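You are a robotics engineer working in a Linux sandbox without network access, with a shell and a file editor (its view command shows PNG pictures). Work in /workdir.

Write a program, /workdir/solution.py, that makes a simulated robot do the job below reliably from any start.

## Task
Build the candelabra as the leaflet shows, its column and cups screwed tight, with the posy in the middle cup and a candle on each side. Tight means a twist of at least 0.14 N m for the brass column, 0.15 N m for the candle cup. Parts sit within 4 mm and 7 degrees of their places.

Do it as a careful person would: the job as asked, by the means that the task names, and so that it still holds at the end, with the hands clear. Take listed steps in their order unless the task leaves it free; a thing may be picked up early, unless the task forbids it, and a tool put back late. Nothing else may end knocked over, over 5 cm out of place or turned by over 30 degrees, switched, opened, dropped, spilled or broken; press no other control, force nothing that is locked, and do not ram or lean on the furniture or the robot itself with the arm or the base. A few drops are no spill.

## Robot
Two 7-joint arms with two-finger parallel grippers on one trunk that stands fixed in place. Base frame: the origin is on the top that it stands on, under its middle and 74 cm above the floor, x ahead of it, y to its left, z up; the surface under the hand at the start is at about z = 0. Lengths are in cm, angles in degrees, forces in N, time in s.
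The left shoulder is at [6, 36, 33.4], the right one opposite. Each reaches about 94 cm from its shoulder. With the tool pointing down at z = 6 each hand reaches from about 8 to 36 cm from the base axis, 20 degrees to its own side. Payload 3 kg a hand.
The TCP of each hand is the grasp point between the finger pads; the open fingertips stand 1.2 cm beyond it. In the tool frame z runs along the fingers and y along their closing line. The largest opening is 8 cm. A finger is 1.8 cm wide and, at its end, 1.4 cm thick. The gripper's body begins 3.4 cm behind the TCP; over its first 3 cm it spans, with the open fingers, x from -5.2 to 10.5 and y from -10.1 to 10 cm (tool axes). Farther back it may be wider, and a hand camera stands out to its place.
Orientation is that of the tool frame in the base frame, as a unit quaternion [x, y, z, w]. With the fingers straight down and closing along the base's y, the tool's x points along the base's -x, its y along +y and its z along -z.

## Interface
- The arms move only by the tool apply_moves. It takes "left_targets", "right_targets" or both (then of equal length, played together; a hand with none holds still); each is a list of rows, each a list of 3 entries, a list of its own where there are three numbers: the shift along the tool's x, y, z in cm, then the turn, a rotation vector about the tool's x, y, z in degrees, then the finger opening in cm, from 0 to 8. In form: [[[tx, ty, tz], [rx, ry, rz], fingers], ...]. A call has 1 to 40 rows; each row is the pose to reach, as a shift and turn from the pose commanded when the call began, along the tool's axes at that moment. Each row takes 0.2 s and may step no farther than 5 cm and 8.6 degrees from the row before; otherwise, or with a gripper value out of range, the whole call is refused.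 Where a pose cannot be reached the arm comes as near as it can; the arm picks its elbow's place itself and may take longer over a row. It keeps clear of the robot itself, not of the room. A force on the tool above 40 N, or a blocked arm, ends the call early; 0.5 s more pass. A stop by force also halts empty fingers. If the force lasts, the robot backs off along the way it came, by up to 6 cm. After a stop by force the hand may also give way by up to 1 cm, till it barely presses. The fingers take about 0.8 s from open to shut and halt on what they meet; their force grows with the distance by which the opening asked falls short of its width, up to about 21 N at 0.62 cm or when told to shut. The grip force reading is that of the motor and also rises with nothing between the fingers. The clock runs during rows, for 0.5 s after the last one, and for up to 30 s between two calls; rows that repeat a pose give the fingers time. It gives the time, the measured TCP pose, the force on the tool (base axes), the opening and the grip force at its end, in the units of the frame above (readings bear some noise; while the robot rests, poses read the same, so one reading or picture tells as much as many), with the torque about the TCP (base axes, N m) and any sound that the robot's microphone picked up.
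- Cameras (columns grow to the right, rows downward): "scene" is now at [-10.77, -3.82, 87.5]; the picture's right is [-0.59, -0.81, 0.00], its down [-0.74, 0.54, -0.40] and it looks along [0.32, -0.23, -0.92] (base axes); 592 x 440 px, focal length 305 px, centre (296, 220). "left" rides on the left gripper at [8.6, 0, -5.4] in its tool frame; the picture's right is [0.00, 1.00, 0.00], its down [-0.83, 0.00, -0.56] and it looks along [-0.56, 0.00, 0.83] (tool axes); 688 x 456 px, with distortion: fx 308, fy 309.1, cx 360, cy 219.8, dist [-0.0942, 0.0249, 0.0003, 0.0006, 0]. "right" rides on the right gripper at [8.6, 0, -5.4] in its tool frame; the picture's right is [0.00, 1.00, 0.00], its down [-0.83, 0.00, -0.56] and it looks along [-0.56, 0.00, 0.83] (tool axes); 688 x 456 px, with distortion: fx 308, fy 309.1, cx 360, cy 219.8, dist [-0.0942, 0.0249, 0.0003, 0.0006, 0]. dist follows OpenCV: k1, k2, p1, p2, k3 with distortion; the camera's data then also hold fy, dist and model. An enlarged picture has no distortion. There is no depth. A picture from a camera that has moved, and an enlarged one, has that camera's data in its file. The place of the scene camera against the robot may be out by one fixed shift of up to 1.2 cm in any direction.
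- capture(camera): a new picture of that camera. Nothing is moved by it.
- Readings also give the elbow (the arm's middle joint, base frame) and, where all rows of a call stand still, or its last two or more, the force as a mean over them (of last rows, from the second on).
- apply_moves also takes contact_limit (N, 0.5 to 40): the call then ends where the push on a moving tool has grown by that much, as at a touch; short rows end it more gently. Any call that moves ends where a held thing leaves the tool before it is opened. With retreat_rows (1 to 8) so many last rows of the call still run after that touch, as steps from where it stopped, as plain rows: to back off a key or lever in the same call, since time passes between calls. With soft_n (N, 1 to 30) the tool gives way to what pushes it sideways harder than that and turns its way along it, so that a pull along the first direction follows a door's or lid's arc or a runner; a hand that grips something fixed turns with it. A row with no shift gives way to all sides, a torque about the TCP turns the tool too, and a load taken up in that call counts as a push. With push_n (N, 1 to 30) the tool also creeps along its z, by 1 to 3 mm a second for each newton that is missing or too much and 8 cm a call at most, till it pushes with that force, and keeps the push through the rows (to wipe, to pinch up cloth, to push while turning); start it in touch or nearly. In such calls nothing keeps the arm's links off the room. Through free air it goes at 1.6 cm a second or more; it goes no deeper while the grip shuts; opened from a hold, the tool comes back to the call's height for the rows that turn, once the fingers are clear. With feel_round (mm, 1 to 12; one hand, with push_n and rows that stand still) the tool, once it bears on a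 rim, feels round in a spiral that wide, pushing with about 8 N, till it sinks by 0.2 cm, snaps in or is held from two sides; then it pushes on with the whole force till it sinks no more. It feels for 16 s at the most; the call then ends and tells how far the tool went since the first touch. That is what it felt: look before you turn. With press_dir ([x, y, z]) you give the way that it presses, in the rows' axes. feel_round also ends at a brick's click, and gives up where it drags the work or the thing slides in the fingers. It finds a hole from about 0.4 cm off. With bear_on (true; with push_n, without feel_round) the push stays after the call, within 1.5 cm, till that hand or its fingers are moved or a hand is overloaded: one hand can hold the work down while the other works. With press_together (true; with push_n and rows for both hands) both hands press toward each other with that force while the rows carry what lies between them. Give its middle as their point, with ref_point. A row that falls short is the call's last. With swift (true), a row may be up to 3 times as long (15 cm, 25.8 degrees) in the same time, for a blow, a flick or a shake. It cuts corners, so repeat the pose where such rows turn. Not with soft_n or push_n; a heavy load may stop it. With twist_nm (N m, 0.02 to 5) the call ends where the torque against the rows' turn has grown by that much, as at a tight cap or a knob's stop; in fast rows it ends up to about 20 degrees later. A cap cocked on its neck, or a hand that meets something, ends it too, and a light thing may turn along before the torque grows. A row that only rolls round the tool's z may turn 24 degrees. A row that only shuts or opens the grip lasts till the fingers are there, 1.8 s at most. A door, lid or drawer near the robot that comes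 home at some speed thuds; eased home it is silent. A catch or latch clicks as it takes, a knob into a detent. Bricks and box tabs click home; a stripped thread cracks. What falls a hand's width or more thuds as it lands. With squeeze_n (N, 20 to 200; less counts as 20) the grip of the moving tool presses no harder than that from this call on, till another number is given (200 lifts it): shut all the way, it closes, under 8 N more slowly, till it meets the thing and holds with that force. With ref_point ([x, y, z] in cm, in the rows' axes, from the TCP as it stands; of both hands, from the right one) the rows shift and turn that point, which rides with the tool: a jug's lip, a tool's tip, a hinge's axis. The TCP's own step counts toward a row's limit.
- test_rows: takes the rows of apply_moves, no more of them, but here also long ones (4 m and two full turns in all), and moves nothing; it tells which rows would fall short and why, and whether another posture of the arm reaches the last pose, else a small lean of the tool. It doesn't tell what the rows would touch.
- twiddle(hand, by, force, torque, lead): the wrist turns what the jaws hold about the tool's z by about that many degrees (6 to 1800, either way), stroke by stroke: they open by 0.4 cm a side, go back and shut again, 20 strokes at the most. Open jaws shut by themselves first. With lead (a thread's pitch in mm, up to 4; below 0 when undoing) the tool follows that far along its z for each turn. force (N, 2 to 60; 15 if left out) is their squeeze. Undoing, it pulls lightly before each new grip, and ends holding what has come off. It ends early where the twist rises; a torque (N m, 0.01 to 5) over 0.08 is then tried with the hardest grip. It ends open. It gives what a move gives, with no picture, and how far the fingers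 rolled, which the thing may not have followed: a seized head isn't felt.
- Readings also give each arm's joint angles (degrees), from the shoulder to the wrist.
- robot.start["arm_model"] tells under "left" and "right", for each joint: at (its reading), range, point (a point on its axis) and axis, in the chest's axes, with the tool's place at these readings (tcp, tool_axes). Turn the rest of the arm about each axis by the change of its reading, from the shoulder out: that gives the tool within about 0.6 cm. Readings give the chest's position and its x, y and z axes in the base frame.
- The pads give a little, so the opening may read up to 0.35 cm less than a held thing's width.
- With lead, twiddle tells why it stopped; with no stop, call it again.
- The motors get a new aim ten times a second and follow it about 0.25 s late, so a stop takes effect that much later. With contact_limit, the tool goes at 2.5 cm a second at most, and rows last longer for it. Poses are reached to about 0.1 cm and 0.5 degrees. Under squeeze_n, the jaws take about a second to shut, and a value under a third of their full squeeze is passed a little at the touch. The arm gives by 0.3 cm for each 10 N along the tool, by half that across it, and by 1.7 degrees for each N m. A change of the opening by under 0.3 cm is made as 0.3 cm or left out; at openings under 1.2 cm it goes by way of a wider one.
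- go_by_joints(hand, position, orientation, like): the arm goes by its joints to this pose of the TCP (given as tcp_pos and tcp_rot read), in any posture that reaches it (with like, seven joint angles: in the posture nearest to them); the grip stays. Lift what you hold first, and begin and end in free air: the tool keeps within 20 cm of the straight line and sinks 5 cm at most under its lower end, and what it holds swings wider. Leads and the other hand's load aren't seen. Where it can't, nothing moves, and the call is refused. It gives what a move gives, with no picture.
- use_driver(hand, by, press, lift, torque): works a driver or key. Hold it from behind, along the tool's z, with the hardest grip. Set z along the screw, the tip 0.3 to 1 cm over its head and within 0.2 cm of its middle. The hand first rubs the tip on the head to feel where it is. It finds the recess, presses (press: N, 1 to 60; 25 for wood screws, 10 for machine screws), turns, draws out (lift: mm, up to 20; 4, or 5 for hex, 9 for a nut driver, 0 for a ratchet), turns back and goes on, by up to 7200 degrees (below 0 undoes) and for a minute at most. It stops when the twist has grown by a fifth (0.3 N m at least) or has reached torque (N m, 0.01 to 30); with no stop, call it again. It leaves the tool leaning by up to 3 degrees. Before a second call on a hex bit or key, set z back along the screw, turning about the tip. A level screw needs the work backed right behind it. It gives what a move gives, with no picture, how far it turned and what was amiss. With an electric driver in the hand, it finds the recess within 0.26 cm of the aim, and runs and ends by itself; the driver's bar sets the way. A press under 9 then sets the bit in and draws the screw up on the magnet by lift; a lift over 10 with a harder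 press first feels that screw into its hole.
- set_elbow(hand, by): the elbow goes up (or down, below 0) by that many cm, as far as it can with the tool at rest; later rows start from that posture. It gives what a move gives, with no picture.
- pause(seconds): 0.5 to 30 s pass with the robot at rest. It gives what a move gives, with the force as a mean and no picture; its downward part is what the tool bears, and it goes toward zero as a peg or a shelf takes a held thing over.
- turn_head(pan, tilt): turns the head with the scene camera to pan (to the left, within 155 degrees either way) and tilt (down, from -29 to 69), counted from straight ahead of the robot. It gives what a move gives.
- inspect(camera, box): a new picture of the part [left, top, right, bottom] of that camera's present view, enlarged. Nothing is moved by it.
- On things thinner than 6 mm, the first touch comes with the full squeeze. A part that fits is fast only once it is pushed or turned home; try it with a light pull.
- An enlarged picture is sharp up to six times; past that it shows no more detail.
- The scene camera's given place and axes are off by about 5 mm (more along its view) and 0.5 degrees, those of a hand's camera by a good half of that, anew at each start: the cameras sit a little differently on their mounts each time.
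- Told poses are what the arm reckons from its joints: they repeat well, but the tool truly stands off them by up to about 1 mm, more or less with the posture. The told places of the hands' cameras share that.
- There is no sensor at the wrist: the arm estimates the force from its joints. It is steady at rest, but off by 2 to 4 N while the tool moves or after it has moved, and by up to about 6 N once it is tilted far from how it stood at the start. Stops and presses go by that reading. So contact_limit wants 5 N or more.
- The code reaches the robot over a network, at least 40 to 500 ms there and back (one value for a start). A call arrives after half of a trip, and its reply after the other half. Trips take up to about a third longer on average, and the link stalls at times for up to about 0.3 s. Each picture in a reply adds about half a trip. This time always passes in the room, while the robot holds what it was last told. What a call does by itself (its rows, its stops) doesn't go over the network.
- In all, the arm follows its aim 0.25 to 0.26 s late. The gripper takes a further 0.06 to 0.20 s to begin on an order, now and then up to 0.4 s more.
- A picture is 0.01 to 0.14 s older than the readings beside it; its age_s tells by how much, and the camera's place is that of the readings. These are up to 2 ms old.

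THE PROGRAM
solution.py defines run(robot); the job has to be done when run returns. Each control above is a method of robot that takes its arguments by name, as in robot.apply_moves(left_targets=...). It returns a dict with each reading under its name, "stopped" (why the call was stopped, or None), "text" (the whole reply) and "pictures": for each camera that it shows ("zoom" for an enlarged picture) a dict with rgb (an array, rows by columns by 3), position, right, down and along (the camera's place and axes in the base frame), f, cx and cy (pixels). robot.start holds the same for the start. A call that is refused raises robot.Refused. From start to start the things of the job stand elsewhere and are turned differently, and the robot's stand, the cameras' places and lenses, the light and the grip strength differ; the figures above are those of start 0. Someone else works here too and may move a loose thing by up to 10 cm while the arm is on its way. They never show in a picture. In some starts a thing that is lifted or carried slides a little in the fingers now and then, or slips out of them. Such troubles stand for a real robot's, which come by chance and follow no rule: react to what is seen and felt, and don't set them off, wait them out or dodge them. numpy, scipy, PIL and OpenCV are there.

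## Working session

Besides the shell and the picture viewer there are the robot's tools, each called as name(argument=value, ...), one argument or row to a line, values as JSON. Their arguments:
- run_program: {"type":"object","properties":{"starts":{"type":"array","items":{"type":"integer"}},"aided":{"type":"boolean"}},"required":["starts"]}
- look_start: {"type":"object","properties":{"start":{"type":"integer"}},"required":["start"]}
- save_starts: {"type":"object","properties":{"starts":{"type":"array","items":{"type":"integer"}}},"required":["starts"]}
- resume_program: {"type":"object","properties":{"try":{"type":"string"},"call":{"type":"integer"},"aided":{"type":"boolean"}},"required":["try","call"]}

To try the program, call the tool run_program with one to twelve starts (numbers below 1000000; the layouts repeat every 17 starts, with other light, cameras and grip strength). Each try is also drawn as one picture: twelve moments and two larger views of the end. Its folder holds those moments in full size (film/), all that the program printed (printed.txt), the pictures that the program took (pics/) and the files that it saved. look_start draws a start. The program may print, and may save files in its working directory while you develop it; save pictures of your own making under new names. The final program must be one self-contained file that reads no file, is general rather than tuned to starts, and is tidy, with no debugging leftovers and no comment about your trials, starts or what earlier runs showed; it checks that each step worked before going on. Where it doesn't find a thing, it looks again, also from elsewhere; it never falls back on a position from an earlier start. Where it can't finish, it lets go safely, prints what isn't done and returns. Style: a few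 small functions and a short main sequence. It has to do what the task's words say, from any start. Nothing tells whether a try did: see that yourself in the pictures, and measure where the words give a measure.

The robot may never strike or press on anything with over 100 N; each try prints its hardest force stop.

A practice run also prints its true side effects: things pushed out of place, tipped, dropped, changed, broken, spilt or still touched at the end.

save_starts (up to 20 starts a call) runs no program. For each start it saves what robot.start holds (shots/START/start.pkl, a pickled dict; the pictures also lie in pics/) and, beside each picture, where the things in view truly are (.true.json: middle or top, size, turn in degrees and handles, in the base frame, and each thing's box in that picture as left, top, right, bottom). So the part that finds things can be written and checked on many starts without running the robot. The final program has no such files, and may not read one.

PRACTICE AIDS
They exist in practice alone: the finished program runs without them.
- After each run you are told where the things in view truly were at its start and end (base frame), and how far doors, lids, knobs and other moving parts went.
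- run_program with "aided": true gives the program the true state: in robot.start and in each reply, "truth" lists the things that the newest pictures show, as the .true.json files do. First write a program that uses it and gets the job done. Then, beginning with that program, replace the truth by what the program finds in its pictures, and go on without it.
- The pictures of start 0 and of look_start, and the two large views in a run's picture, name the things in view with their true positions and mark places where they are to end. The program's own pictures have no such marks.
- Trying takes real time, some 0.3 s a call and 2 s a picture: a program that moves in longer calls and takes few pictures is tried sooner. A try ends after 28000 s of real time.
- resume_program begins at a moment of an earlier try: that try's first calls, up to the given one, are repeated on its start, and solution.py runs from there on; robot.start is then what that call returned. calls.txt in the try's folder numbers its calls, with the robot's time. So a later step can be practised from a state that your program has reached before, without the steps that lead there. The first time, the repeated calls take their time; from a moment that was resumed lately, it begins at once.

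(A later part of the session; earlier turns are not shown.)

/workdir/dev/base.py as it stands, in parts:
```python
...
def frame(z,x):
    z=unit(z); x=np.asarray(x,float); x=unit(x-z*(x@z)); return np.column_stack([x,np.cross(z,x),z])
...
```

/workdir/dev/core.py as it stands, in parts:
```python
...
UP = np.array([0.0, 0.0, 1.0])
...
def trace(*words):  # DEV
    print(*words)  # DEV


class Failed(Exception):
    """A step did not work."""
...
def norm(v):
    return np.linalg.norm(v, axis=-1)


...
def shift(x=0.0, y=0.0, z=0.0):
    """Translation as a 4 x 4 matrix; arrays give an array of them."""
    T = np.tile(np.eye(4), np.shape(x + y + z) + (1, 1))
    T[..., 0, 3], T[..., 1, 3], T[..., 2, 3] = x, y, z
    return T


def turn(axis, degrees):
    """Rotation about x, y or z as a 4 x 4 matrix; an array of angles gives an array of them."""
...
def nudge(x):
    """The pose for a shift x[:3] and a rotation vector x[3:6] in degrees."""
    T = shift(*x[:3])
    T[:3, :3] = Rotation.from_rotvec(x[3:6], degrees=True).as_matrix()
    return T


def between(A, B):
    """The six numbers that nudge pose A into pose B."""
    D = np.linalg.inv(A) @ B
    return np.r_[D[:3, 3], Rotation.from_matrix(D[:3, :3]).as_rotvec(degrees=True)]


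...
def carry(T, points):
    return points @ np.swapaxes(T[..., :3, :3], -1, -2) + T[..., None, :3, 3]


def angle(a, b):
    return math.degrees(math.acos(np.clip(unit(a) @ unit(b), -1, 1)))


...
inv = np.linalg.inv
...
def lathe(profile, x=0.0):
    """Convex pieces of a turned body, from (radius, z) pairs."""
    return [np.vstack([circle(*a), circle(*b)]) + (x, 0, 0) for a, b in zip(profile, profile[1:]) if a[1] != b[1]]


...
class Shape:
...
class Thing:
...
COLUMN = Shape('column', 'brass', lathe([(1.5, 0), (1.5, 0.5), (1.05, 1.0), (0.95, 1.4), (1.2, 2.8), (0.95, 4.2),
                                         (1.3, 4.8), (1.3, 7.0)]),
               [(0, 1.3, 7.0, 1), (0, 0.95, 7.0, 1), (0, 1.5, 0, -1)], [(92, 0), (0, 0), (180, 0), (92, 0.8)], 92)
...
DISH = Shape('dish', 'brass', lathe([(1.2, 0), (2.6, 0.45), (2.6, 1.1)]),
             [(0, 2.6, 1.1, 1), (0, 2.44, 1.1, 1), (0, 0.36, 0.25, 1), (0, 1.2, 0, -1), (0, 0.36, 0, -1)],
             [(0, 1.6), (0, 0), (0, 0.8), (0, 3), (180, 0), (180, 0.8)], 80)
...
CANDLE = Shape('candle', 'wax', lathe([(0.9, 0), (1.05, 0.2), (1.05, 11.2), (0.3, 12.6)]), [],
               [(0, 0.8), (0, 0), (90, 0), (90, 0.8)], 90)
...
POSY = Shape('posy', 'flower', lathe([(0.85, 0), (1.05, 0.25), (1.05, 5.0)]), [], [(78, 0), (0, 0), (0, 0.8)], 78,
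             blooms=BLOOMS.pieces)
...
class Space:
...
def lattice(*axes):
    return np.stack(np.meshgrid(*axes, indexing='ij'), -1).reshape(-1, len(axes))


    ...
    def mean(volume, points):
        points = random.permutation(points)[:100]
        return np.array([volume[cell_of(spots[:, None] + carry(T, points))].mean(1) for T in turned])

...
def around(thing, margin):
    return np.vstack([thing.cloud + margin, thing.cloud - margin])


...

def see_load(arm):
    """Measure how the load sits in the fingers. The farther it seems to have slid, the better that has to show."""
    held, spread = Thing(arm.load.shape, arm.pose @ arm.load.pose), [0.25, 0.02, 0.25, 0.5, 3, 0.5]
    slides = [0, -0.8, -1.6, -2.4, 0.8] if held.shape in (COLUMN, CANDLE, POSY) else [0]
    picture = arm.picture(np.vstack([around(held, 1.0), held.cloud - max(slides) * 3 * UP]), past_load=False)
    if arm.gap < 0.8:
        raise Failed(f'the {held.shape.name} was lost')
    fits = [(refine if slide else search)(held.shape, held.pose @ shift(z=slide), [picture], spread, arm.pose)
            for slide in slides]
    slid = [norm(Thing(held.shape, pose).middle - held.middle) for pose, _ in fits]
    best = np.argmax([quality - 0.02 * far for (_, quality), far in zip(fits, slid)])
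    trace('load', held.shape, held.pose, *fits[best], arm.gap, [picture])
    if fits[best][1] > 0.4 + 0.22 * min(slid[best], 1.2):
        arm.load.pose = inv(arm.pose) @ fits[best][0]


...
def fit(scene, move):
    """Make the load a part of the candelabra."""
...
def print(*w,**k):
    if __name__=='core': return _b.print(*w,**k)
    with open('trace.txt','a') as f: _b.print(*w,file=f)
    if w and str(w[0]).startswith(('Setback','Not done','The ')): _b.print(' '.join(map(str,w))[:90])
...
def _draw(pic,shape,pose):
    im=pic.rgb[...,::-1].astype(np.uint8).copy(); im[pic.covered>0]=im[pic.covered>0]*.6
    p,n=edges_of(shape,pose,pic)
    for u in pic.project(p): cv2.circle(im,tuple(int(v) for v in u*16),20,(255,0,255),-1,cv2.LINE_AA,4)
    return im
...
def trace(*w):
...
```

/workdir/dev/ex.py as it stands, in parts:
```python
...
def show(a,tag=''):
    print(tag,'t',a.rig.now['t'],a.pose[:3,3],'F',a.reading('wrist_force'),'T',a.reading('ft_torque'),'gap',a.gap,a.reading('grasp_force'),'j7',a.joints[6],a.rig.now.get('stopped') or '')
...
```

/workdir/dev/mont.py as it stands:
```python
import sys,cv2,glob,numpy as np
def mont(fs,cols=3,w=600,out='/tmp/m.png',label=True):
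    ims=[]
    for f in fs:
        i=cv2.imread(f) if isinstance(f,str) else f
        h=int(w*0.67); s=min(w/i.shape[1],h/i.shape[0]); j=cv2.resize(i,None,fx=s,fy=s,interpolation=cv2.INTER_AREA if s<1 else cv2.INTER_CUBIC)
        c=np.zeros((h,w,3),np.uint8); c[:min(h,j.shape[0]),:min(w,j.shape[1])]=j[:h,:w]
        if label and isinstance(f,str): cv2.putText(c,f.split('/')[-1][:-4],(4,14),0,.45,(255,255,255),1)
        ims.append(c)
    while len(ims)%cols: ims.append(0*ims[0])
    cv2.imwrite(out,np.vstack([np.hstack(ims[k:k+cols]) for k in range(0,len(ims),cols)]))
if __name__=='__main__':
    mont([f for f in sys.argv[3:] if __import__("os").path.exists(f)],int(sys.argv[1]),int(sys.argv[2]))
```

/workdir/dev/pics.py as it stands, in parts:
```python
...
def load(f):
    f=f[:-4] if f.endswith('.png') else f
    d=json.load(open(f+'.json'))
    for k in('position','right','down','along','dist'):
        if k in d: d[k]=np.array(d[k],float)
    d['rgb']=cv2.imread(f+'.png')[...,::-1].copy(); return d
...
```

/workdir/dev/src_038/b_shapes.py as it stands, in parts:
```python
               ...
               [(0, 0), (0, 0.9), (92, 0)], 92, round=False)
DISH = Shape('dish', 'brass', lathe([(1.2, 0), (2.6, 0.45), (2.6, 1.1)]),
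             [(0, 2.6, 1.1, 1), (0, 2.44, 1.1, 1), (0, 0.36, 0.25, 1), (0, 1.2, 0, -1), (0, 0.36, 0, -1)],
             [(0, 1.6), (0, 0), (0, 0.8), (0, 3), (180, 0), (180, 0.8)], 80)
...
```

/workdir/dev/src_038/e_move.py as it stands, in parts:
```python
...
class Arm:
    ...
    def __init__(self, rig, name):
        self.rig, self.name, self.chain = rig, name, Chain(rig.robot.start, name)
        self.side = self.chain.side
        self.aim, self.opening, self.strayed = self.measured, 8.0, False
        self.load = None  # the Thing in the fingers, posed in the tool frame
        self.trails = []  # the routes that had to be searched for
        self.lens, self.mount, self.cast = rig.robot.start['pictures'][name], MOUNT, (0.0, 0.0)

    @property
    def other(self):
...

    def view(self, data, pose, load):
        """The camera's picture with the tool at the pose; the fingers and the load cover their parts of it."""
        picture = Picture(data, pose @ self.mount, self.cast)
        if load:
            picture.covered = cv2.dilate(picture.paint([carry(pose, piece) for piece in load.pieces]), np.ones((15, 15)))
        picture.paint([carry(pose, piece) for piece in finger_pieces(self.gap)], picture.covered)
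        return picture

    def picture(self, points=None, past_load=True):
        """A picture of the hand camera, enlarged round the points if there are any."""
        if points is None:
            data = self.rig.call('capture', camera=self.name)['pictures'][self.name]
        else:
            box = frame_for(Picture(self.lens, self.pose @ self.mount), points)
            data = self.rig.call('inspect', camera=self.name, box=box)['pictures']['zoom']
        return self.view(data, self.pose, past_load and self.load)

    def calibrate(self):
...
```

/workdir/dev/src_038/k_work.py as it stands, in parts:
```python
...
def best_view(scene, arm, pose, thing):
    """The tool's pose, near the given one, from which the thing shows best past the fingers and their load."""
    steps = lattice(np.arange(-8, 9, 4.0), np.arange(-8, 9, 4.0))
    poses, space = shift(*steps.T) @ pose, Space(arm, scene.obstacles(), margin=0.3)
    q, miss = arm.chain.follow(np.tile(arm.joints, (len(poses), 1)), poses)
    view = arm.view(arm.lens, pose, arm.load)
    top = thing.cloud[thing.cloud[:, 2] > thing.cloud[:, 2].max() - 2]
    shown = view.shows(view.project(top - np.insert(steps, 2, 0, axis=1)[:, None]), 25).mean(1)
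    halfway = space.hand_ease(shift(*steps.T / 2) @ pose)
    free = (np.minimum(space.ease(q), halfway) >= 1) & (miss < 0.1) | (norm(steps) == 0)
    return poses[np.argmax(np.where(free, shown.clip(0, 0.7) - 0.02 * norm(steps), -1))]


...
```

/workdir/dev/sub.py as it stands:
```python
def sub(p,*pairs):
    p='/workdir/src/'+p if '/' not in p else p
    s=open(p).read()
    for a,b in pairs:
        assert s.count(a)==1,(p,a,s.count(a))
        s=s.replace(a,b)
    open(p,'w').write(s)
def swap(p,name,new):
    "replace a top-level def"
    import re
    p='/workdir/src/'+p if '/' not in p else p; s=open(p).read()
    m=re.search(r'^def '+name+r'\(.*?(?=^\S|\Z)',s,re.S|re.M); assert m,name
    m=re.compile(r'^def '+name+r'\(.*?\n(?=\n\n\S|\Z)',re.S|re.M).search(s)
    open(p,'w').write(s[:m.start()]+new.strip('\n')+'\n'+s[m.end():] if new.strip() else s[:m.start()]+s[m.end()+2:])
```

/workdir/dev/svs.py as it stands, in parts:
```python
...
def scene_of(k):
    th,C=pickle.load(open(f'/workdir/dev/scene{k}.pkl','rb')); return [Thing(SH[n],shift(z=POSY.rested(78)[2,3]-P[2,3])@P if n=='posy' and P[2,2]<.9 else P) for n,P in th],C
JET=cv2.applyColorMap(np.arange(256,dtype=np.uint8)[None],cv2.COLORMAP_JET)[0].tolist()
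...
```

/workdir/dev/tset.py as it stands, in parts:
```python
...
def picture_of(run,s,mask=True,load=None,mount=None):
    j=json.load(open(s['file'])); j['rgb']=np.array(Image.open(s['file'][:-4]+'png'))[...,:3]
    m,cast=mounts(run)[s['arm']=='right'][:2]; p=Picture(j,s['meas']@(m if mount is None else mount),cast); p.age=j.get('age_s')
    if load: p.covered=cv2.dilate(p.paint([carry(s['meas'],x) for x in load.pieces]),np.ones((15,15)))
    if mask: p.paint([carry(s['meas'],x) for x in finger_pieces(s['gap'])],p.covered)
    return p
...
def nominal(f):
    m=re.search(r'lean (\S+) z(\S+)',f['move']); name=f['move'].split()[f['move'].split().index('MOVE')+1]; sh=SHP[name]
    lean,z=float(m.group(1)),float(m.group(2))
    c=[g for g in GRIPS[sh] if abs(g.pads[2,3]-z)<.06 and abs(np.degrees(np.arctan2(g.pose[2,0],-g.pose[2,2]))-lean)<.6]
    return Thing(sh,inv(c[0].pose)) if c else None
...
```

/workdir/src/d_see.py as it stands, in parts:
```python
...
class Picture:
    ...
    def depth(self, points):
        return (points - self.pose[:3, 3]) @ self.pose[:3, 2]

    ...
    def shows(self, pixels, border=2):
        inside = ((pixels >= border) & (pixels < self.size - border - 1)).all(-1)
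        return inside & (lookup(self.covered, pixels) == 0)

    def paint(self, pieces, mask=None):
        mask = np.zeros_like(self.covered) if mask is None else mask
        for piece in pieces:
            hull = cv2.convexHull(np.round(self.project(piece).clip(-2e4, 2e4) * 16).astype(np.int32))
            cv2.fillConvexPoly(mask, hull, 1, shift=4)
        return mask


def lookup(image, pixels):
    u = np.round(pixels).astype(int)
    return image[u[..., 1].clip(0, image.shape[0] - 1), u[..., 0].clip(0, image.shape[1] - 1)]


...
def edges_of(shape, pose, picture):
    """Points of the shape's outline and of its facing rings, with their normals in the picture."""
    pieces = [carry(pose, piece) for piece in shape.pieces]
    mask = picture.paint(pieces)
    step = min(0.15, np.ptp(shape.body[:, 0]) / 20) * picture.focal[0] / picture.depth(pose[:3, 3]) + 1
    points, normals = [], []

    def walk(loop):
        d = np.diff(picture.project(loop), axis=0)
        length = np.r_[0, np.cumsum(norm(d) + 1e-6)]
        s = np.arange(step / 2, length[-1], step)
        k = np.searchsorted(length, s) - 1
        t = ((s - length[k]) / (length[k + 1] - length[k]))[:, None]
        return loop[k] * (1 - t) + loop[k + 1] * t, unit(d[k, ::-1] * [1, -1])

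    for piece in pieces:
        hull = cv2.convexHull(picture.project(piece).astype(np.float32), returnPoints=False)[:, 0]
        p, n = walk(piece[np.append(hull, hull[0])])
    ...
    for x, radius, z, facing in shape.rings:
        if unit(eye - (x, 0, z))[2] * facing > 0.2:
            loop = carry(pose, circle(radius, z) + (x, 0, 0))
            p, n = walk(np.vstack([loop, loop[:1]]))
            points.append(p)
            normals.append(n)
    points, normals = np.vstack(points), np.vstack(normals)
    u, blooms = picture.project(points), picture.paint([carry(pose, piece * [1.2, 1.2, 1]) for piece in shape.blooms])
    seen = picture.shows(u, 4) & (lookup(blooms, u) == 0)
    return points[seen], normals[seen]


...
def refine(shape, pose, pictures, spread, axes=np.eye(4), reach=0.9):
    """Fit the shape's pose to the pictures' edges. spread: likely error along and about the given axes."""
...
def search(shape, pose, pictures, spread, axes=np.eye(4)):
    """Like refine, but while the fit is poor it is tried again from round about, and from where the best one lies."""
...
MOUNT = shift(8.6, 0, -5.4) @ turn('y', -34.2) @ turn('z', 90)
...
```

View /tmp/m.png

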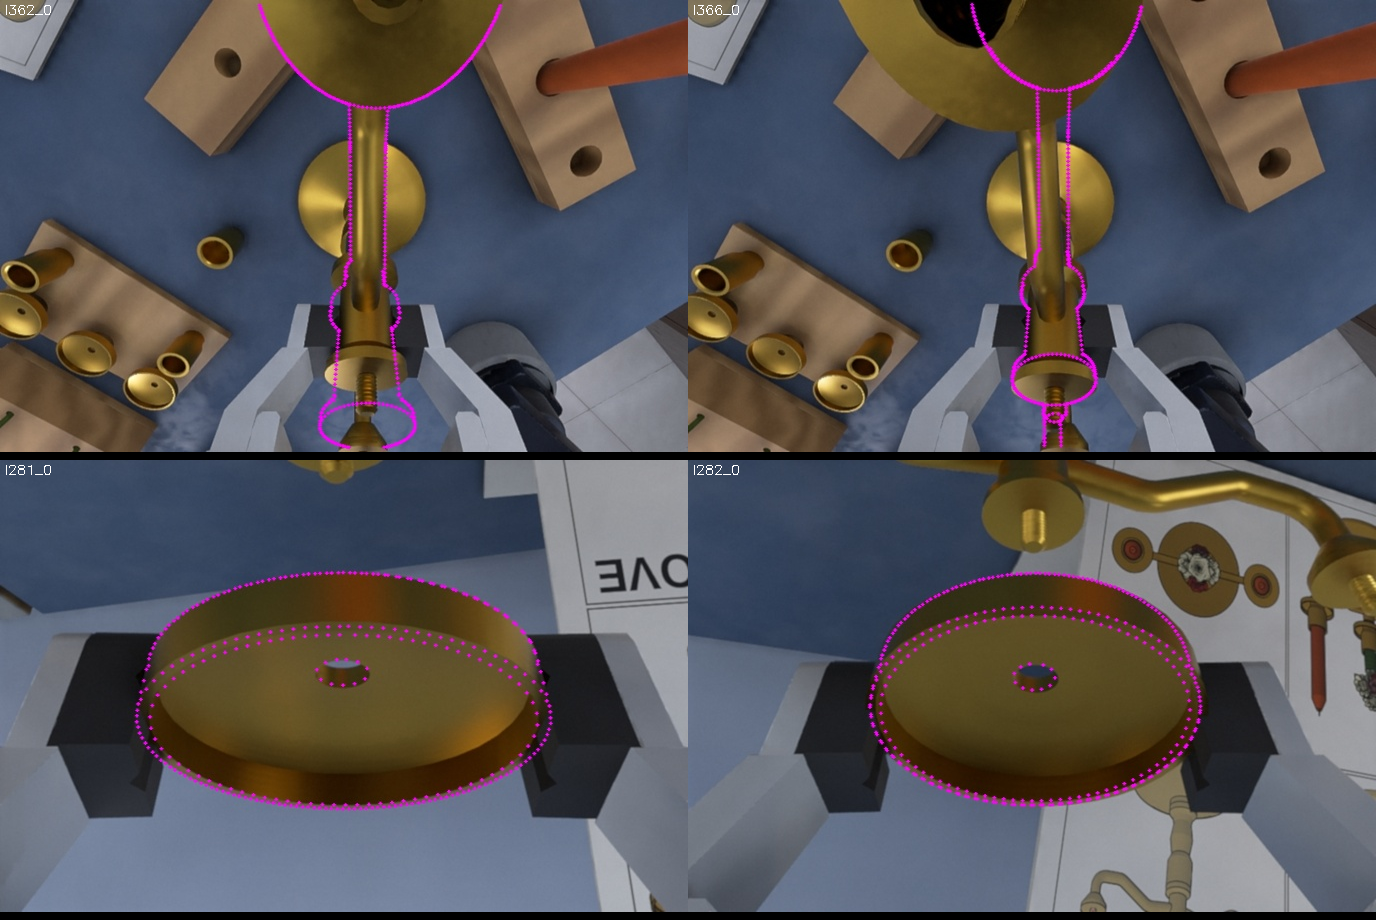

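```bash
cd /workdir && cat > /tmp/p.py <<'EOF'
import sys; sys.path.insert(0,'/workdir/dev')
from sub import *
sub('d_see.py',
("""    step = min(0.15, np.ptp(shape.body[:, 0]) / 20) * picture.focal[0] / picture.depth(pose[:3, 3]) + 1
    points, normals = [], []

    def walk(loop):
""","""    points, normals = [], []

    def walk(loop):
        step = min(0.15, np.ptp(shape.body[:, 0]) / 20) * picture.focal[0] / max(picture.depth(loop).mean(), 1) + 1
"""),
("""    seen = picture.shows(u, 4) & (lookup(blooms, u) == 0)
""","""    seen = picture.shows(u, 4) & (lookup(blooms, u) == 0) & (picture.depth(points) > 4.5)
"""))
swap('k_work.py','see_load','''def fit_load(load, tool, picture):
    """The load's pose in the tool frame. The farther it seems to have slid, the better that has to show."""
    def fitted(start):
        pose, quality = refine(load.shape, tool @ start, [picture], [0.25, 0.02, 0.25, 0.5, 3, 0.5], tool)
        slid = norm(Thing(load.shape, inv(tool) @ pose).middle - load.middle)
        return quality - 0.03 * slid, quality > 0.4 + 0.2 * min(slid, 1.2), inv(tool) @ pose

    slides = [0, -0.8, -1.6, -2.4, 0.8] if load.shape in (COLUMN, CANDLE, POSY) else [0]
    fits = [fitted(load.pose @ shift(z=slide)) for slide in slides]
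    if max(fit[0] for fit in fits) < 0.65:
        x, z, tilt = lattice([-0.6, 0, 0.6], [-0.5, 0, 0.5, 1.0], [-14, -7, 0, 7, 14]).T
        fits += map(fitted, shift(x, 0, z) @ turn('y', tilt) @ load.pose)
    merit, plain, pose = max(fits, key=lambda fit: fit[0] + 0.05 * (fit is fits[0]))
    trace('load', load.shape, tool @ load.pose, tool @ pose, merit, plain, [picture])
    return pose if plain else load.pose


def see_load(arm):
    """Measure how the load sits in the fingers."""
    held = Thing(arm.load.shape, arm.pose @ arm.load.pose)
    sunk = held.cloud - 2.4 * UP * (held.shape in (COLUMN, CANDLE, POSY))
    picture = arm.picture(np.vstack([around(held, 1.0), sunk]), past_load=False)
    if arm.gap < 0.8:
        raise Failed(f'the {held.shape.name} was lost')
    arm.load.pose = fit_load(arm.load, arm.pose, picture)
''')
EOF
python3 /tmp/p.py && ./build && cat > /tmp/e1.py <<'EOF'
from tset import *
import core,sys,collections,time
last={}
core.trace=lambda *w:last.update(w=w)
L=pickle.load(open('dev/loads.pkl','rb'))
part=int(sys.argv[1])
out=[]
for i,f in enumerate(L):
    if i%2!=part or f['truth'] is None or not f['shots']: continue
    n=nominal(f)
    if n is None: continue
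    sh=n.shape; s=f['shots'][0]
    if s['gap']<.8: continue
    start=s['meas']@n.pose
    R=s['meas'][:3,:3]; off=np.array([0,0,-.085 if s['arm']=='left' else .08])
    row=dict(i=i,run=f['run'],t=f['t'],shape=sh.name,lean=re.search(r'lean (\S+)',f['move']).group(1),nom=(Thing(sh,start).middle-f['truth'])@R+off,old=(f['mid']-f['truth'])@R)
    for mask in (True,False):
        p=picture_of(f['run'],s,mask); t0=time.process_time()
        pose=s['meas']@fit_load(n,s['meas'],p)
        row['a'+str(int(mask))]=np.r_[(Thing(sh,pose).middle-f['truth'])@R+off,last['w'][4],angle(pose[:3,2],start[:3,2]),time.process_time()-t0]
    out.append(row)
pickle.dump(out,open(f'/tmp/e1_{part}.pkl','wb'))
EOF
(time ./py /tmp/e1.py 0 & ./py /tmp/e1.py 1; wait) 2>&1 | tail -4
cat > /tmp/e1r.py <<'EOF'
import pickle,numpy as np,collections,sys
np.set_printoptions(precision=2,suppress=True,linewidth=200)
R=sorted(sum((pickle.load(open(f'/tmp/e1_{p}.pkl','rb')) for p in (0,1)),[]),key=lambda r:r['i'])
G=collections.defaultdict(list)
for r in R: G[r['shape'],r['lean'] if r['shape']=='dish' and r['lean'] in('-15','0') else ''].append(r)
for g,rs in sorted(G.items()):
    for k in ('a1','a0'):
        a=np.array([r[k] for r in rs]); print(g,len(rs),k,'med',np.median(a[:,:4],0),'sd',a[:,:3].std(0),'max',abs(a[:,:3]).max(0),'qmin',np.sort(a[:,3])[:3],'tmax %.1f'%a[:,5].max())
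for r in R:
    if max(abs(r['nom']).max(),abs(r['a1'][:3]).max(),abs(r['a0'][:3]).max())>.33 and r['shape']!='candle': print(r['i'],r['run'][2:],r['t'],r['shape'],r['lean'],'nom',r['nom'],'a1',r['a1'][:5],'a0',r['a0'][:5])
EOF
./py /tmp/e1r.py
```

```text
real	1m28.394s
user	1m37.297s
sys	0m0.615s
('branch', '') 44 a1 med [-0.08 -0.01 -0.03  0.86] sd [0.16 0.05 0.11] max [0.65 0.11 0.49] qmin [0.51 0.51 0.54] tmax 6.3
('branch', '') 44 a0 med [-0.08 -0.01 -0.02  0.84] sd [0.12 0.05 0.1 ] max [0.65 0.11 0.49] qmin [0.51 0.52 0.65] tmax 6.6
('candle', '') 49 a1 med [-0.17 -0.03 -0.01  0.94] sd [0.11 0.06 0.14] max [0.46 0.15 0.56] qmin [0.71 0.76 0.83] tmax 0.3
('candle', '') 49 a0 med [-0.16 -0.03 -0.02  0.94] sd [0.11 0.06 0.11] max [0.39 0.15 0.3 ] qmin [0.7  0.77 0.85] tmax 0.4
('column', '') 67 a1 med [-0.04  0.   -0.04  0.95] sd [0.07 0.06 0.05] max [0.15 0.16 0.16] qmin [0.82 0.82 0.84] tmax 0.3
('column', '') 67 a0 med [-0.03  0.   -0.05  0.94] sd [0.07 0.06 0.05] max [0.15 0.16 0.17] qmin [0.79 0.81 0.84] tmax 0.4
('cup', '') 99 a1 med [-0.02  0.   -0.06  0.94] sd [0.07 0.06 0.05] max [0.24 0.15 0.16] qmin [0.68 0.71 0.77] tmax 0.7
('cup', '') 99 a0 med [-0.02  0.   -0.06  0.94] sd [0.06 0.06 0.04] max [0.19 0.15 0.16] qmin [0.82 0.84 0.86] tmax 0.1
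('dish', '') 51 a1 med [-0.06  0.01 -0.05  0.91] sd [0.04 0.05 0.04] max [0.16 0.12 0.16] qmin [0.73 0.76 0.76] tmax 0.1
('dish', '') 51 a0 med [-0.05  0.02 -0.06  0.86] sd [0.04 0.05 0.04] max [0.14 0.12 0.18] qmin [0.71 0.71 0.71] tmax 0.1
('dish', '-15') 20 a1 med [-0.1  -0.   -0.04  0.74] sd [0.08 0.05 0.06] max [0.36 0.12 0.14] qmin [0.66 0.69 0.7 ] tmax 2.3
('dish', '-15') 20 a0 med [-0.04  0.   -0.09  0.72] sd [0.09 0.06 0.06] max [0.43 0.12 0.16] qmin [0.63 0.65 0.65] tmax 2.7
('dish', '0') 16 a1 med [-0.08 -0.02 -0.02  0.73] sd [0.06 0.07 0.05] max [0.25 0.15 0.13] qmin [0.71 0.71 0.71] tmax 0.1
('dish', '0') 16 a0 med [-0.04 -0.02 -0.05  0.7 ] sd [0.05 0.07 0.04] max [0.17 0.15 0.14] qmin [0.68 0.68 0.68] tmax 0.1
('foot', '') 20 a1 med [-0.04  0.   -0.05  0.91] sd [0.05 0.06 0.04] max [0.1  0.12 0.14] qmin [0.7  0.77 0.79] tmax 0.2
('foot', '') 20 a0 med [-0.04  0.   -0.05  0.79] sd [0.05 0.06 0.04] max [0.1  0.12 0.14] qmin [0.65 0.72 0.73] tmax 6.5
('posy', '') 28 a1 med [-0.08 -0.03  0.    0.89] sd [0.16 0.06 0.15] max [0.67 0.16 0.6 ] qmin [0.44 0.53 0.62] tmax 0.5
('posy', '') 28 a0 med [-0.08 -0.03  0.02  0.91] sd [0.16 0.06 0.16] max [0.67 0.16 0.6 ] qmin [0.45 0.53 0.62] tmax 0.5
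86 7_start13 1272 posy 75 nom [ 0.05  0.13 -0.15] a1 [-0.67  0.13 -0.6   0.62 14.82] a0 [-0.67  0.13 -0.6   0.62 14.82]
140 7_start2 1180 posy -75 nom [-0.16 -0.06 -0.38] a1 [-0.23 -0.06  0.07  0.89  0.2 ] a0 [-0.22 -0.07  0.05  0.94  0.12]
168 7_start3 1390 posy -62 nom [0.65 0.02 0.01] a1 [ 0.15  0.02 -0.12  0.9   0.12] a0 [ 0.12  0.02 -0.07  0.85  0.27]
169 7_start3 1391 posy -62 nom [ 0.59 -0.01 -0.01] a1 [ 0.09 -0.01 -0.14  0.79  0.12] a0 [ 0.11 -0.01 -0.16  0.84  0.69]
282 8_start39 646 dish -15 nom [-0.46 -0.   -0.27] a1 [-0.22 -0.    0.05  0.66 16.17] a0 [-0.01  0.01 -0.13  0.63 14.45]
306 8_start40 574 dish -15 nom [-0.08  0.01 -0.16] a1 [-0.36  0.01  0.09  0.75  0.36] a0 [-0.43  0.01  0.13  0.65  0.54]
362 8_start46 376 branch 15 nom [-0.65 -0.02 -0.8 ] a1 [-0.46 -0.02  0.17  0.59 16.71] a0 [-0.06 -0.02 -0.02  0.69 17.48]
363 8_start46 378 branch 15 nom [-0.59  0.03 -0.79] a1 [ 0.07  0.02 -0.03  0.72 13.2 ] a0 [-0.32  0.02  0.13  0.73 16.49]
364 8_start46 406 branch 15 nom [-0.54 -0.03 -0.74] a1 [ 0.38 -0.03 -0.14  0.65 13.43] a0 [ 0.04 -0.03 -0.    0.82 18.21]
365 8_start46 428 branch 15 nom [-0.49 -0.03 -0.71] a1 [-0.15 -0.03  0.06  0.54 14.83] a0 [-0.1  -0.03  0.03  0.65 15.31]
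366 8_start46 525 branch 15 nom [-0.63  0.06 -0.44] a1 [-0.63  0.06 -0.44  0.51  0.  ] a0 [-0.36  0.06  0.13  0.52 15.99]
367 8_start46 528 branch 15 nom [-0.65 -0.05 -0.49] a1 [-0.65 -0.05 -0.49  0.51  0.  ] a0 [-0.65 -0.05 -0.49  0.51  0.  ]
370 8_start48 202 column -42 nom [ 0.35  0.01 -0.24] a1 [-0.07  0.01  0.03  0.94  1.81] a0 [-0.03  0.01 -0.01  0.81  1.67]
377 8_start48 527 dish 45 nom [ 0.39 -0.01 -0.44] a1 [-0.03  0.   -0.16  0.98  0.82] a0 [-0.03  0.   -0.16  0.92  1.12]
```

```bash
cd /workdir && cat > /tmp/e2.py <<'EOF'
from tset import *
import core,sys,collections
core.trace=lambda *w:None
L=pickle.load(open('dev/loads.pkl','rb'))
for i in (306,86):
    f=L[i]; n=nominal(f); sh=n.shape; s=f['shots'][0]; R=s['meas'][:3,:3]
    print(i,f['move'].strip())
    p=picture_of(f['run'],s,False)
    pose,q=refine(sh,s['meas']@n.pose,[p],[0.25,0.02,0.25,0.5,3,0.5],s['meas'])
    print(q,(Thing(sh,pose).middle-f['truth'])@R,between(s['meas'],pose@inv(n.pose)))
    cv2.imwrite(f'/tmp/l{i}_0.jpg',core._draw(p,sh,pose))
    cv2.imwrite(f'/tmp/l{i}_1.jpg',core._draw(p,sh,s['meas']@fit_load(n,s['meas'],p)))
EOF
./py /tmp/e2.py && python3 dev/mont.py 2 688 /tmp/l306_0.jpg /tmp/l306_1.jpg /tmp/l86_0.jpg /tmp/l86_1.jpg
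```

```text
306 [  503] MOVE dish [36.6 36.9  2.2] left lean -15 z1.0 -> 0.0 cost 11.0 cpu 153
0.5692883895131086 [-0.13  0.01  0.01] [-0.04  0.    0.08  0.15  0.04 -0.05]
86 [ 1229] MOVE posy [  6.  -16.8   1.9] left lean 75 z3.9 -> 0.0 cost 12.3 cpu 259
0.0 [ 0.05  0.13 -0.07] [-0.  0.  0.  0.  0. -0.]
```

View /tmp/m.png

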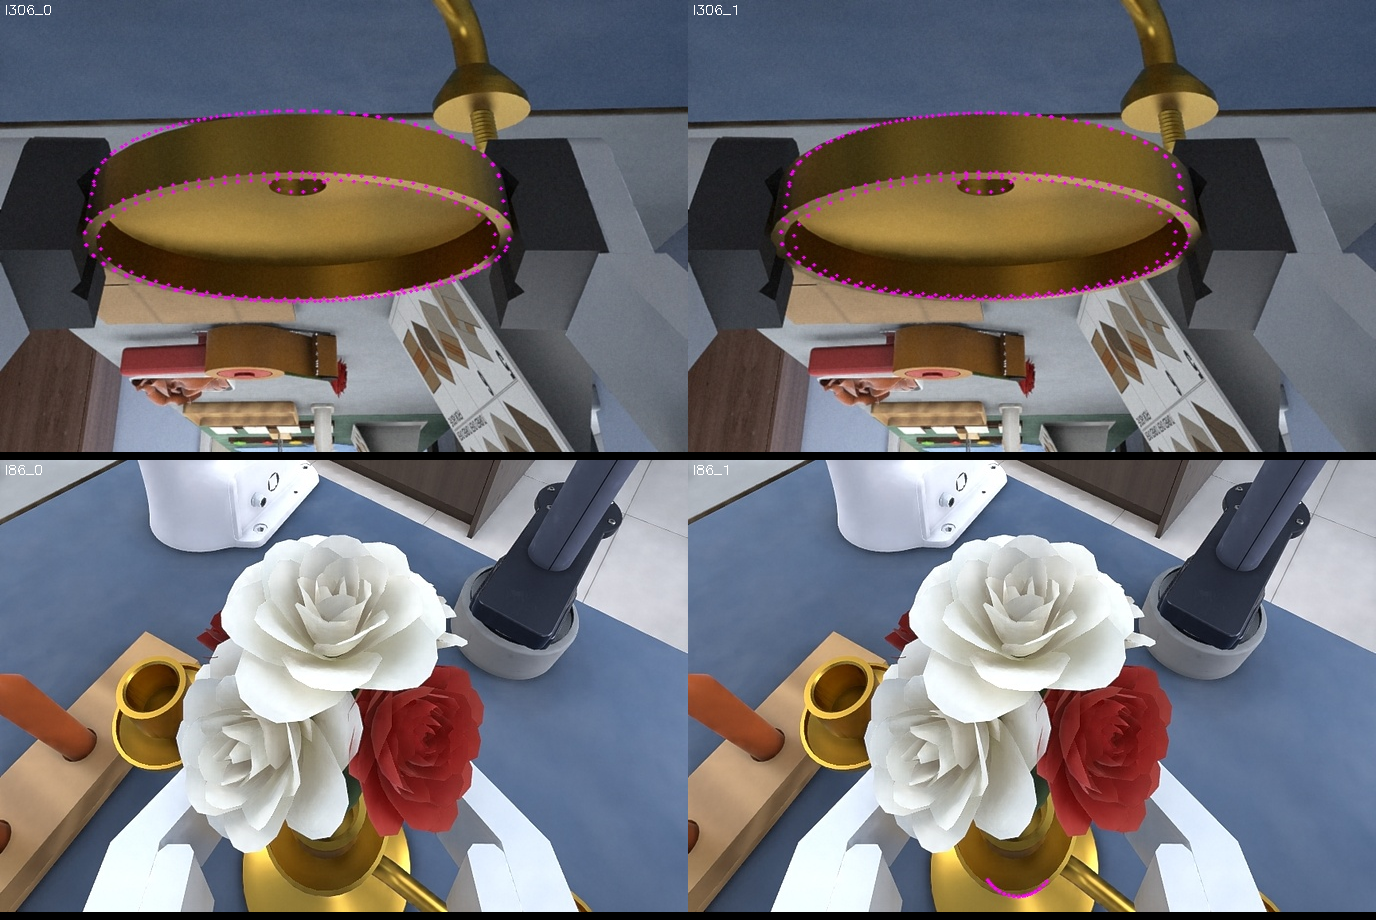

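```bash
cd /workdir && cat > /tmp/e3.py <<'EOF'
from tset import *
import core,sys,collections
core.trace=lambda *w:None
L=pickle.load(open('dev/loads.pkl','rb'))
D=[f for f in L if f['shape']=='dish' and f['truth'] is not None and f['shots'] and nominal(f) and f['shots'][0]['gap']>1]
D=[f for f in D if norm(Thing(DISH,f['shots'][0]['meas']@nominal(f).pose).middle-f['truth'])<.35][::2]
P=[picture_of(f['run'],f['shots'][0],False) for f in D]
lean=np.array([float(re.search(r'lean (\S+)',f['move']).group(1)) for f in D])
def ev(R,zw,ri,rh,zh,rb):
    sh=Shape('dish','brass',lathe([(rb,0),(R,zw),(R,1.1)]),[(0,R,1.1,1),(0,ri,1.1,1),(0,rh,zh,1),(0,rb,0,-1),(0,rh,0,-1)],[])
    o=[]
    for f,p in zip(D,P):
        s=f['shots'][0]; pose,q=refine(sh,s['meas']@nominal(f).pose,[p],[0.25,0.02,0.25,0.5,3,0.5],s['meas'])
        o.append(np.r_[(Thing(sh,pose).middle-f['truth'])@s['meas'][:3,:3]+[0,0,-.085 if s['arm']=='left' else .08],q])
    return np.array(o)
x=[2.6,.45,2.44,.36,.25,1.2]
def show(x):
    o=ev(*x); print(np.round(x,2),'q',np.array([o[m,3].mean() for m in(lean<0,lean==0,lean>0)]),'x',np.array([o[m,0].mean() for m in(lean<0,lean==0,lean>0)]),'z',np.array([o[m,2].mean() for m in(lean<0,lean==0,lean>0)]),flush=True); return o[:,3].mean()
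b=show(x)
for k,d in ((1,.05),(2,.03),(4,.05),(3,.03),(0,.02),(1,.03),(2,.02)):
    for sg in (1,-1):
        imp=False
        while True:
            y=list(x); y[k]+=sg*d; v=show(y)
            if v>b+.002: x,b,imp=y,v,True
            else: break
        if imp: break
print(x,b)
EOF
./py /tmp/e3.py
```

```text
[2.6  0.45 2.44 0.36 0.25 1.2 ] q [0.69 0.73 0.86] x [-0.05 -0.03 -0.05] z [-0.08 -0.06 -0.07]
[2.6  0.5  2.44 0.36 0.25 1.2 ] q [0.82 0.9  0.9 ] x [-0.04 -0.01 -0.04] z [-0.11 -0.06 -0.07]
[2.6  0.55 2.44 0.36 0.25 1.2 ] q [0.65 0.8  0.89] x [-0.    0.02 -0.03] z [-0.1  -0.07 -0.07]
[2.6  0.5  2.47 0.36 0.25 1.2 ] q [0.75 0.82 0.82] x [-0.04 -0.01 -0.05] z [-0.1  -0.06 -0.06]
[2.6  0.5  2.41 0.36 0.25 1.2 ] q [0.8  0.78 0.74] x [-0.03 -0.   -0.04] z [-0.11 -0.07 -0.07]
[2.6  0.5  2.44 0.36 0.3  1.2 ] q [0.84 0.93 0.91] x [-0.04 -0.01 -0.04] z [-0.11 -0.06 -0.07]
[2.6  0.5  2.44 0.36 0.35 1.2 ] q [0.82 0.9  0.9 ] x [-0.04 -0.01 -0.04] z [-0.11 -0.06 -0.07]
[2.6  0.5  2.44 0.39 0.3  1.2 ] q [0.83 0.92 0.91] x [-0.04 -0.01 -0.04] z [-0.11 -0.06 -0.07]
[2.6  0.5  2.44 0.33 0.3  1.2 ] q [0.83 0.9  0.88] x [-0.04 -0.01 -0.04] z [-0.11 -0.06 -0.07]
[2.62 0.5  2.44 0.36 0.3  1.2 ] q [0.84 0.9  0.82] x [-0.09 -0.06 -0.1 ] z [-0.08 -0.03 -0.03]
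[2.58 0.5  2.44 0.36 0.3  1.2 ] q [0.83 0.9  0.9 ] x [0.   0.04 0.01] z [-0.13 -0.09 -0.1 ]
[2.6  0.53 2.44 0.36 0.3  1.2 ] q [0.77 0.92 0.91] x [-0.01  0.01 -0.03] z [-0.11 -0.07 -0.07]
[2.6  0.47 2.44 0.36 0.3  1.2 ] q [0.73 0.89 0.89] x [-0.07 -0.02 -0.05] z [-0.1  -0.06 -0.07]
[2.6  0.5  2.46 0.36 0.3  1.2 ] q [0.82 0.91 0.89] x [-0.04 -0.01 -0.05] z [-0.1  -0.06 -0.06]
[2.6  0.5  2.42 0.36 0.3  1.2 ] q [0.84 0.88 0.81] x [-0.03 -0.   -0.04] z [-0.11 -0.07 -0.07]
[2.6, 0.5, 2.44, 0.36, 0.3, 1.2] 0.896691639955581
```

```bash
cd /workdir && dev/lg 038_start45 200 470 1000 | cut -c1-220 | head -70
```

```text
[ 497] survey 496.8 [('dish', 28.4, 34.9, 2.1, 0), ('dish', 21.7, 37.0, 2.2, 0), ('cup', 35.0, 26.0, 2.5, 0), ('cup', 25.8, 27.8, 2.5, 0), ('cup', 19.9, 30.5, 2.5, 0), ('candle', 25.5, -17.2, 7.1, 0),
[ 497] MOVE dish [35.2 33.1 2.2] right lean -15 z1.0 -> 0.0 cost 10.8 cpu 271
 >> go_by_joints heard: thud
Setback: the dish slipped from the fingers
[ 564] survey 563.7 [('dish', 36.9, -55.4, 0.6, 180), ('dish', 28.3, 35.0, 2.1, 0), ('dish', 21.7, 37.0, 2.1, 0), ('cup', 19.7, 30.7, 2.5, 0), ('cup', 34.9, 26.0, 2.5, 0), ('cup', 25.6, 27.8, 2.5, 0),
[ 564] MOVE dish [28.3 35. 2.1] left lean 35 z0.9 -> 0.0 cost 7.0 cpu 289
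[ 592] look dish [28.43 35.06 2.19] moved [0.1 0.04 0.05] 0.0deg q 0.99 x 0.95 err [ 0.03 -0.04 -0.01]
[ 600] gap 4.96 5.2
[ 605] astray left [-14. 0. 14. -0. 0. 0. -0.] None
[ 606] load dish [27.74 4.64 18.16] moved [ 0.04 -0.05 -0.04] 0.3deg q 0.94 x 4.96 err [-0.06 -0.06 0.06]
[ 610] support seat [27.89 4.76 11.06] moved [0.19 0.06 0.03] 0.3deg q 0.56 x 0.00
[ 616] support seat [27.83 4.79 10.87] moved [ 0.12 0.1 -0.16] 0.3deg q 0.86 x 0.00
[ 621] support seat [27.81 4.8 10.92] moved [-0.02 0. 0.05] 0.2deg q 0.85 x 0.00
[ 621] load dish [27.71 0.69 18.19] moved [ 0. -0. -0.01] 0.1deg q 0.93 x 4.96 err [-0.09 0.09 -0.01]
[ 628] lowered 0.04 [-0.4 -1. 0.8] row 18 (left hand): touch
[ 631] sight dish [27.79 4.78 14.11] moved [-0.03 -0.01 0.06] 0.2deg q 0.91 x 0.99 err [-0.01 -0.02 0.01]
Setback: no way to bring a dish to its place
[ 706] there dish 0.0 0.93
[ 706] survey 705.6 [('dish', 36.8, -55.5, 0.6, 180), ('dish', 21.5, 37.0, 2.1, 0), ('cup', 19.7, 30.6, 2.5, 0), ('cup', 34.9, 26.0, 2.5, 0), ('cup', 25.6, 27.9, 2.5, 0), ('candle', 31.9, -18.9, 7.1, 
Setback: no way to bring a dish to its place
[ 788] there dish 0.0 0.93
[ 788] survey 787.7 [('dish', 36.9, -55.3, 0.5, 180), ('dish', 21.6, 37.0, 2.1, 0), ('cup', 34.8, 26.0, 2.5, 0), ('cup', 19.7, 30.7, 2.5, 0), ('cup', 25.6, 27.8, 2.5, 0), ('candle', 25.4, -17.1, 7.1, 
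Setback: no way to bring a dish to its place
[ 871] there dish 0.0 0.93
[ 871] survey 871.0 [('dish', 36.9, -55.4, 0.5, 180), ('dish', 21.7, 36.9, 2.1, 0), ('cup', 19.6, 30.5, 2.5, 0), ('cup', 34.9, 26.0, 2.5, 0), ('cup', 25.6, 27.7, 2.5, 0), ('candle', 25.5, -17.1, 7.1, 
Setback: no way to bring a dish to its place
[ 950] there dish 0.0 0.93
[ 950] survey 949.9 [('dish', 36.8, -55.3, 0.5, 0), ('dish', 21.7, 37.1, 2.1, 0), ('cup', 19.8, 30.5, 2.5, 0), ('cup', 34.9, 26.0, 2.5, 0), ('cup', 25.7, 27.8, 2.5, 0), ('candle', 32.0, -18.9, 7.1, 0)
Setback: no way to bring a dish to its place
Not done: a dish is not in place; a dish is not in place; a cup is not in place; a cup is not in place; a cup is not in place; a posy is not in place; a candle is not in place; a candle is not in plac
```

```bash
cd /workdir && cat > /tmp/p.py <<'EOF'
import sys; sys.path.insert(0,'/workdir/dev')
from sub import *
sub('b_shapes.py',("(2.6, 0.45), (2.6, 1.1)","(2.6, 0.5), (2.6, 1.1)"),("(0, 0.36, 0.25, 1)","(0, 0.36, 0.3, 1)"))
sub('k_work.py',("    if max(fit[0] for fit in fits) < 0.65:\n","    if load.shape is not POSY and max(fit[0] for fit in fits) < 0.62:\n"),
("""    picture = arm.picture(np.vstack([around(held, 1.0), sunk]), past_load=False)
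""","""    picture = arm.picture(np.vstack([around(held, 1.0), sunk]))
    picture.covered[:] = 0
"""))
sub('e_move.py',
("""        self.lens, self.mount, self.cast = rig.robot.start['pictures'][name], MOUNT, (0.0, 0.0)
""","""        self.lens, self.mount, self.cast = rig.robot.start['pictures'][name], MOUNT, (0.0, 0.0)
        self.told_mounts = []  # one from each picture, with the noise of the readings
"""),
("""    def view(self, data, pose, load):
""","""    def view(self, data, pose):
"""),
("""        if load:
            picture.covered = cv2.dilate(picture.paint([carry(pose, piece) for piece in load.pieces]), np.ones((15, 15)))
""","""        if self.load:
            picture.covered = cv2.dilate(picture.paint([carry(pose, piece) for piece in self.load.pieces]), np.ones((15, 15)))
"""),
("""    def picture(self, points=None, past_load=True):
        \"\"\"A picture of the hand camera, enlarged round the points if there are any.\"\"\"
""","""    def picture(self, points=None):
        \"\"\"A picture of the hand camera, enlarged round the points if there are any. Its steady data correct the aim.\"\"\"
"""),
("""        return self.view(data, self.pose, past_load and self.load)
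""","""        camera = shift(*data['position'])
        camera[:3, :3] = Rotation.from_matrix(np.column_stack([data['right'], data['down'], data['along']])).as_matrix()
        self.told_mounts.append(between(MOUNT, inv(self.measured) @ camera))
        self.aim = camera @ inv(MOUNT @ nudge(np.median(self.told_mounts, axis=0)))
        return self.view(data, self.aim)
"""))
sub('k_work.py',("arm.view(arm.lens, pose, arm.load)","arm.view(arm.lens, pose)"))
EOF
python3 /tmp/p.py; ./build; cat dev/mock.py; cat dev/why.py; ls runs/038_start45/*.pkl
```

```text
from svs import *
import time,sys
def scene_for(k):
    class R: start=pickle.load(open(f'/workdir/shots/{k}/start.pkl','rb'))
    rig=Rig(R); th,C=scene_of(k)
    for a in rig.arms: rig.now[a.name+'_joint angles']=rest_posture(a,np.zeros(2))*a.chain.sign
    return Scene(rig,C,[t for t in th if t.shape in STANDS],[t for t in th if t.shape not in STANDS],[],None)
def gname(g): 
    return '(lean %.0f z%.1f)'%(np.degrees(np.arctan2(g.pose[2,0],-g.pose[2,2])),g.pose[2,3])
import json,glob
from PIL import Image
from core import _draw as overlay
def pic_of(run,n,i):
    "picture n of a run, taken by arm i, with the calibrated mount"
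    d=pickle.load(open(sorted(glob.glob(f'/workdir/runs/{run}/state_*'))[0],'rb')); f=glob.glob(f'/workdir/runs/{run}/pics/{n:03d}_*.json')[0]
    j=json.load(open(f)); j['rgb']=np.array(Image.open(f[:-4]+'png'))[...,:3]
    C=np.eye(4); C[:3,:3]=np.array([j['right'],j['down'],j['along']]).T; C[:3,3]=j['position']
    return Picture(j,C@inv(MOUNT)@d['arms'][i][0],d['arms'][i][1])
def state_of(run,t):
    f=min(glob.glob(f'/workdir/runs/{run}/state_*'),key=lambda f:abs(float(f.split('state_')[1][:-4])-t))
    k=int(run.split('start')[1])%17
    class R: start=pickle.load(open(f'/workdir/shots/{k}/start.pkl','rb'))
    sc=restored(R,f)
    for a in sc.rig.arms: sc.rig.now[a.name+'_joint angles']=rest_posture(a,np.zeros(2))*a.chain.sign
    return sc
def crop(im,u,r,s):
    x,y=map(int,u); return cv2.resize(im[max(y-r,0):y+r,max(x-r,0):x+r],(2*r*s,2*r*s),interpolation=cv2.INTER_CUBIC)
from mock import *
def why(sc,th,top=3,table=None,spins=None):
    shape=th.shape; obs=sc.obstacles()
    lab=np.concatenate([['fixture']*len(FIXTURES),['clutter']*len(sc.clutter)]+[[t.shape.name]*len(t.cloud) for t in sc.things])
    for arm in sc.rig.arms:
        out=[]
        for g in table or GRIPS[shape]:
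            tools=(spun(th) if spins is None else th.pose@turn('z',spins))@g.pose
            sp=Space(arm,obs,g.width+SPARE,other=rest_posture(arm.other,th.middle))
            path=np.stack(round_grips(tools,rise_of(th)),1)
            m=carry(path,sp.balls[:,:3]); r=sp.balls[:,3]
            room=sp.room(m,r); body=gap_to(np.vstack([sp.robot,sp.base]),m,r)
            e=np.minimum(room/sp.need,body/sp.berth)
            idx,q=arm.chain.solve(tools,8.0)
            le=sp.link_ease(q) if len(q) else []
            for i in range(len(tools)):
                s,b=np.unravel_index(np.argmin(e[i]),e[i].shape)
                if body[i,s,b]/sp.berth<room[i,s,b]/sp.need[b]:
                    B=np.vstack([sp.robot,sp.base]); j=np.argmin(norm(B[:,:3]-m[i,s,b])-B[:,3]); what='robot%s'%B[j].round(0)
                else:
                    d,j=sp.tree.query(m[i,s,b]); what='table' if m[i,s,b,2]<d else lab[j]+str(obs[j].round(1))
                l=max([le[k] for k in np.flatnonzero(idx==i)],default=-9)
                out.append((min(e[i].min(),l),e[i].min(),l,gname(g),i,s,b,round(float(min(room[i,s,b],body[i,s,b])),2),what,tools[i,:3,2].round(2)))
        out.sort(key=lambda o:-o[0])
        for o in out[:top]: print('  ',arm.name,'hand %.2f link %.2f'%o[1:3],*o[3:])
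runs/038_start45/calls.pkl
runs/038_start45/recal.pkl
runs/038_start45/state_00067.2.pkl
runs/038_start45/state_00120.8.pkl
runs/038_start45/state_00156.3.pkl
runs/038_start45/state_00187.4.pkl
runs/038_start45/state_00341.5.pkl
runs/038_start45/state_00367.2.pkl
runs/038_start45/state_00563.7.pkl
runs/038_start45/state_00630.8.pkl
runs/038_start45/state_00705.6.pkl
runs/038_start45/state_00787.7.pkl
runs/038_start45/state_00871.0.pkl
runs/038_start45/state_00949.9.pkl
runs/038_start45/survey_0067.pkl
runs/038_start45/survey_0496.pkl
runs/038_start45/survey_0563.pkl
runs/038_start45/survey_0705.pkl
runs/038_start45/survey_0787.pkl
runs/038_start45/survey_0871.pkl
runs/038_start45/survey_0949.pkl
```

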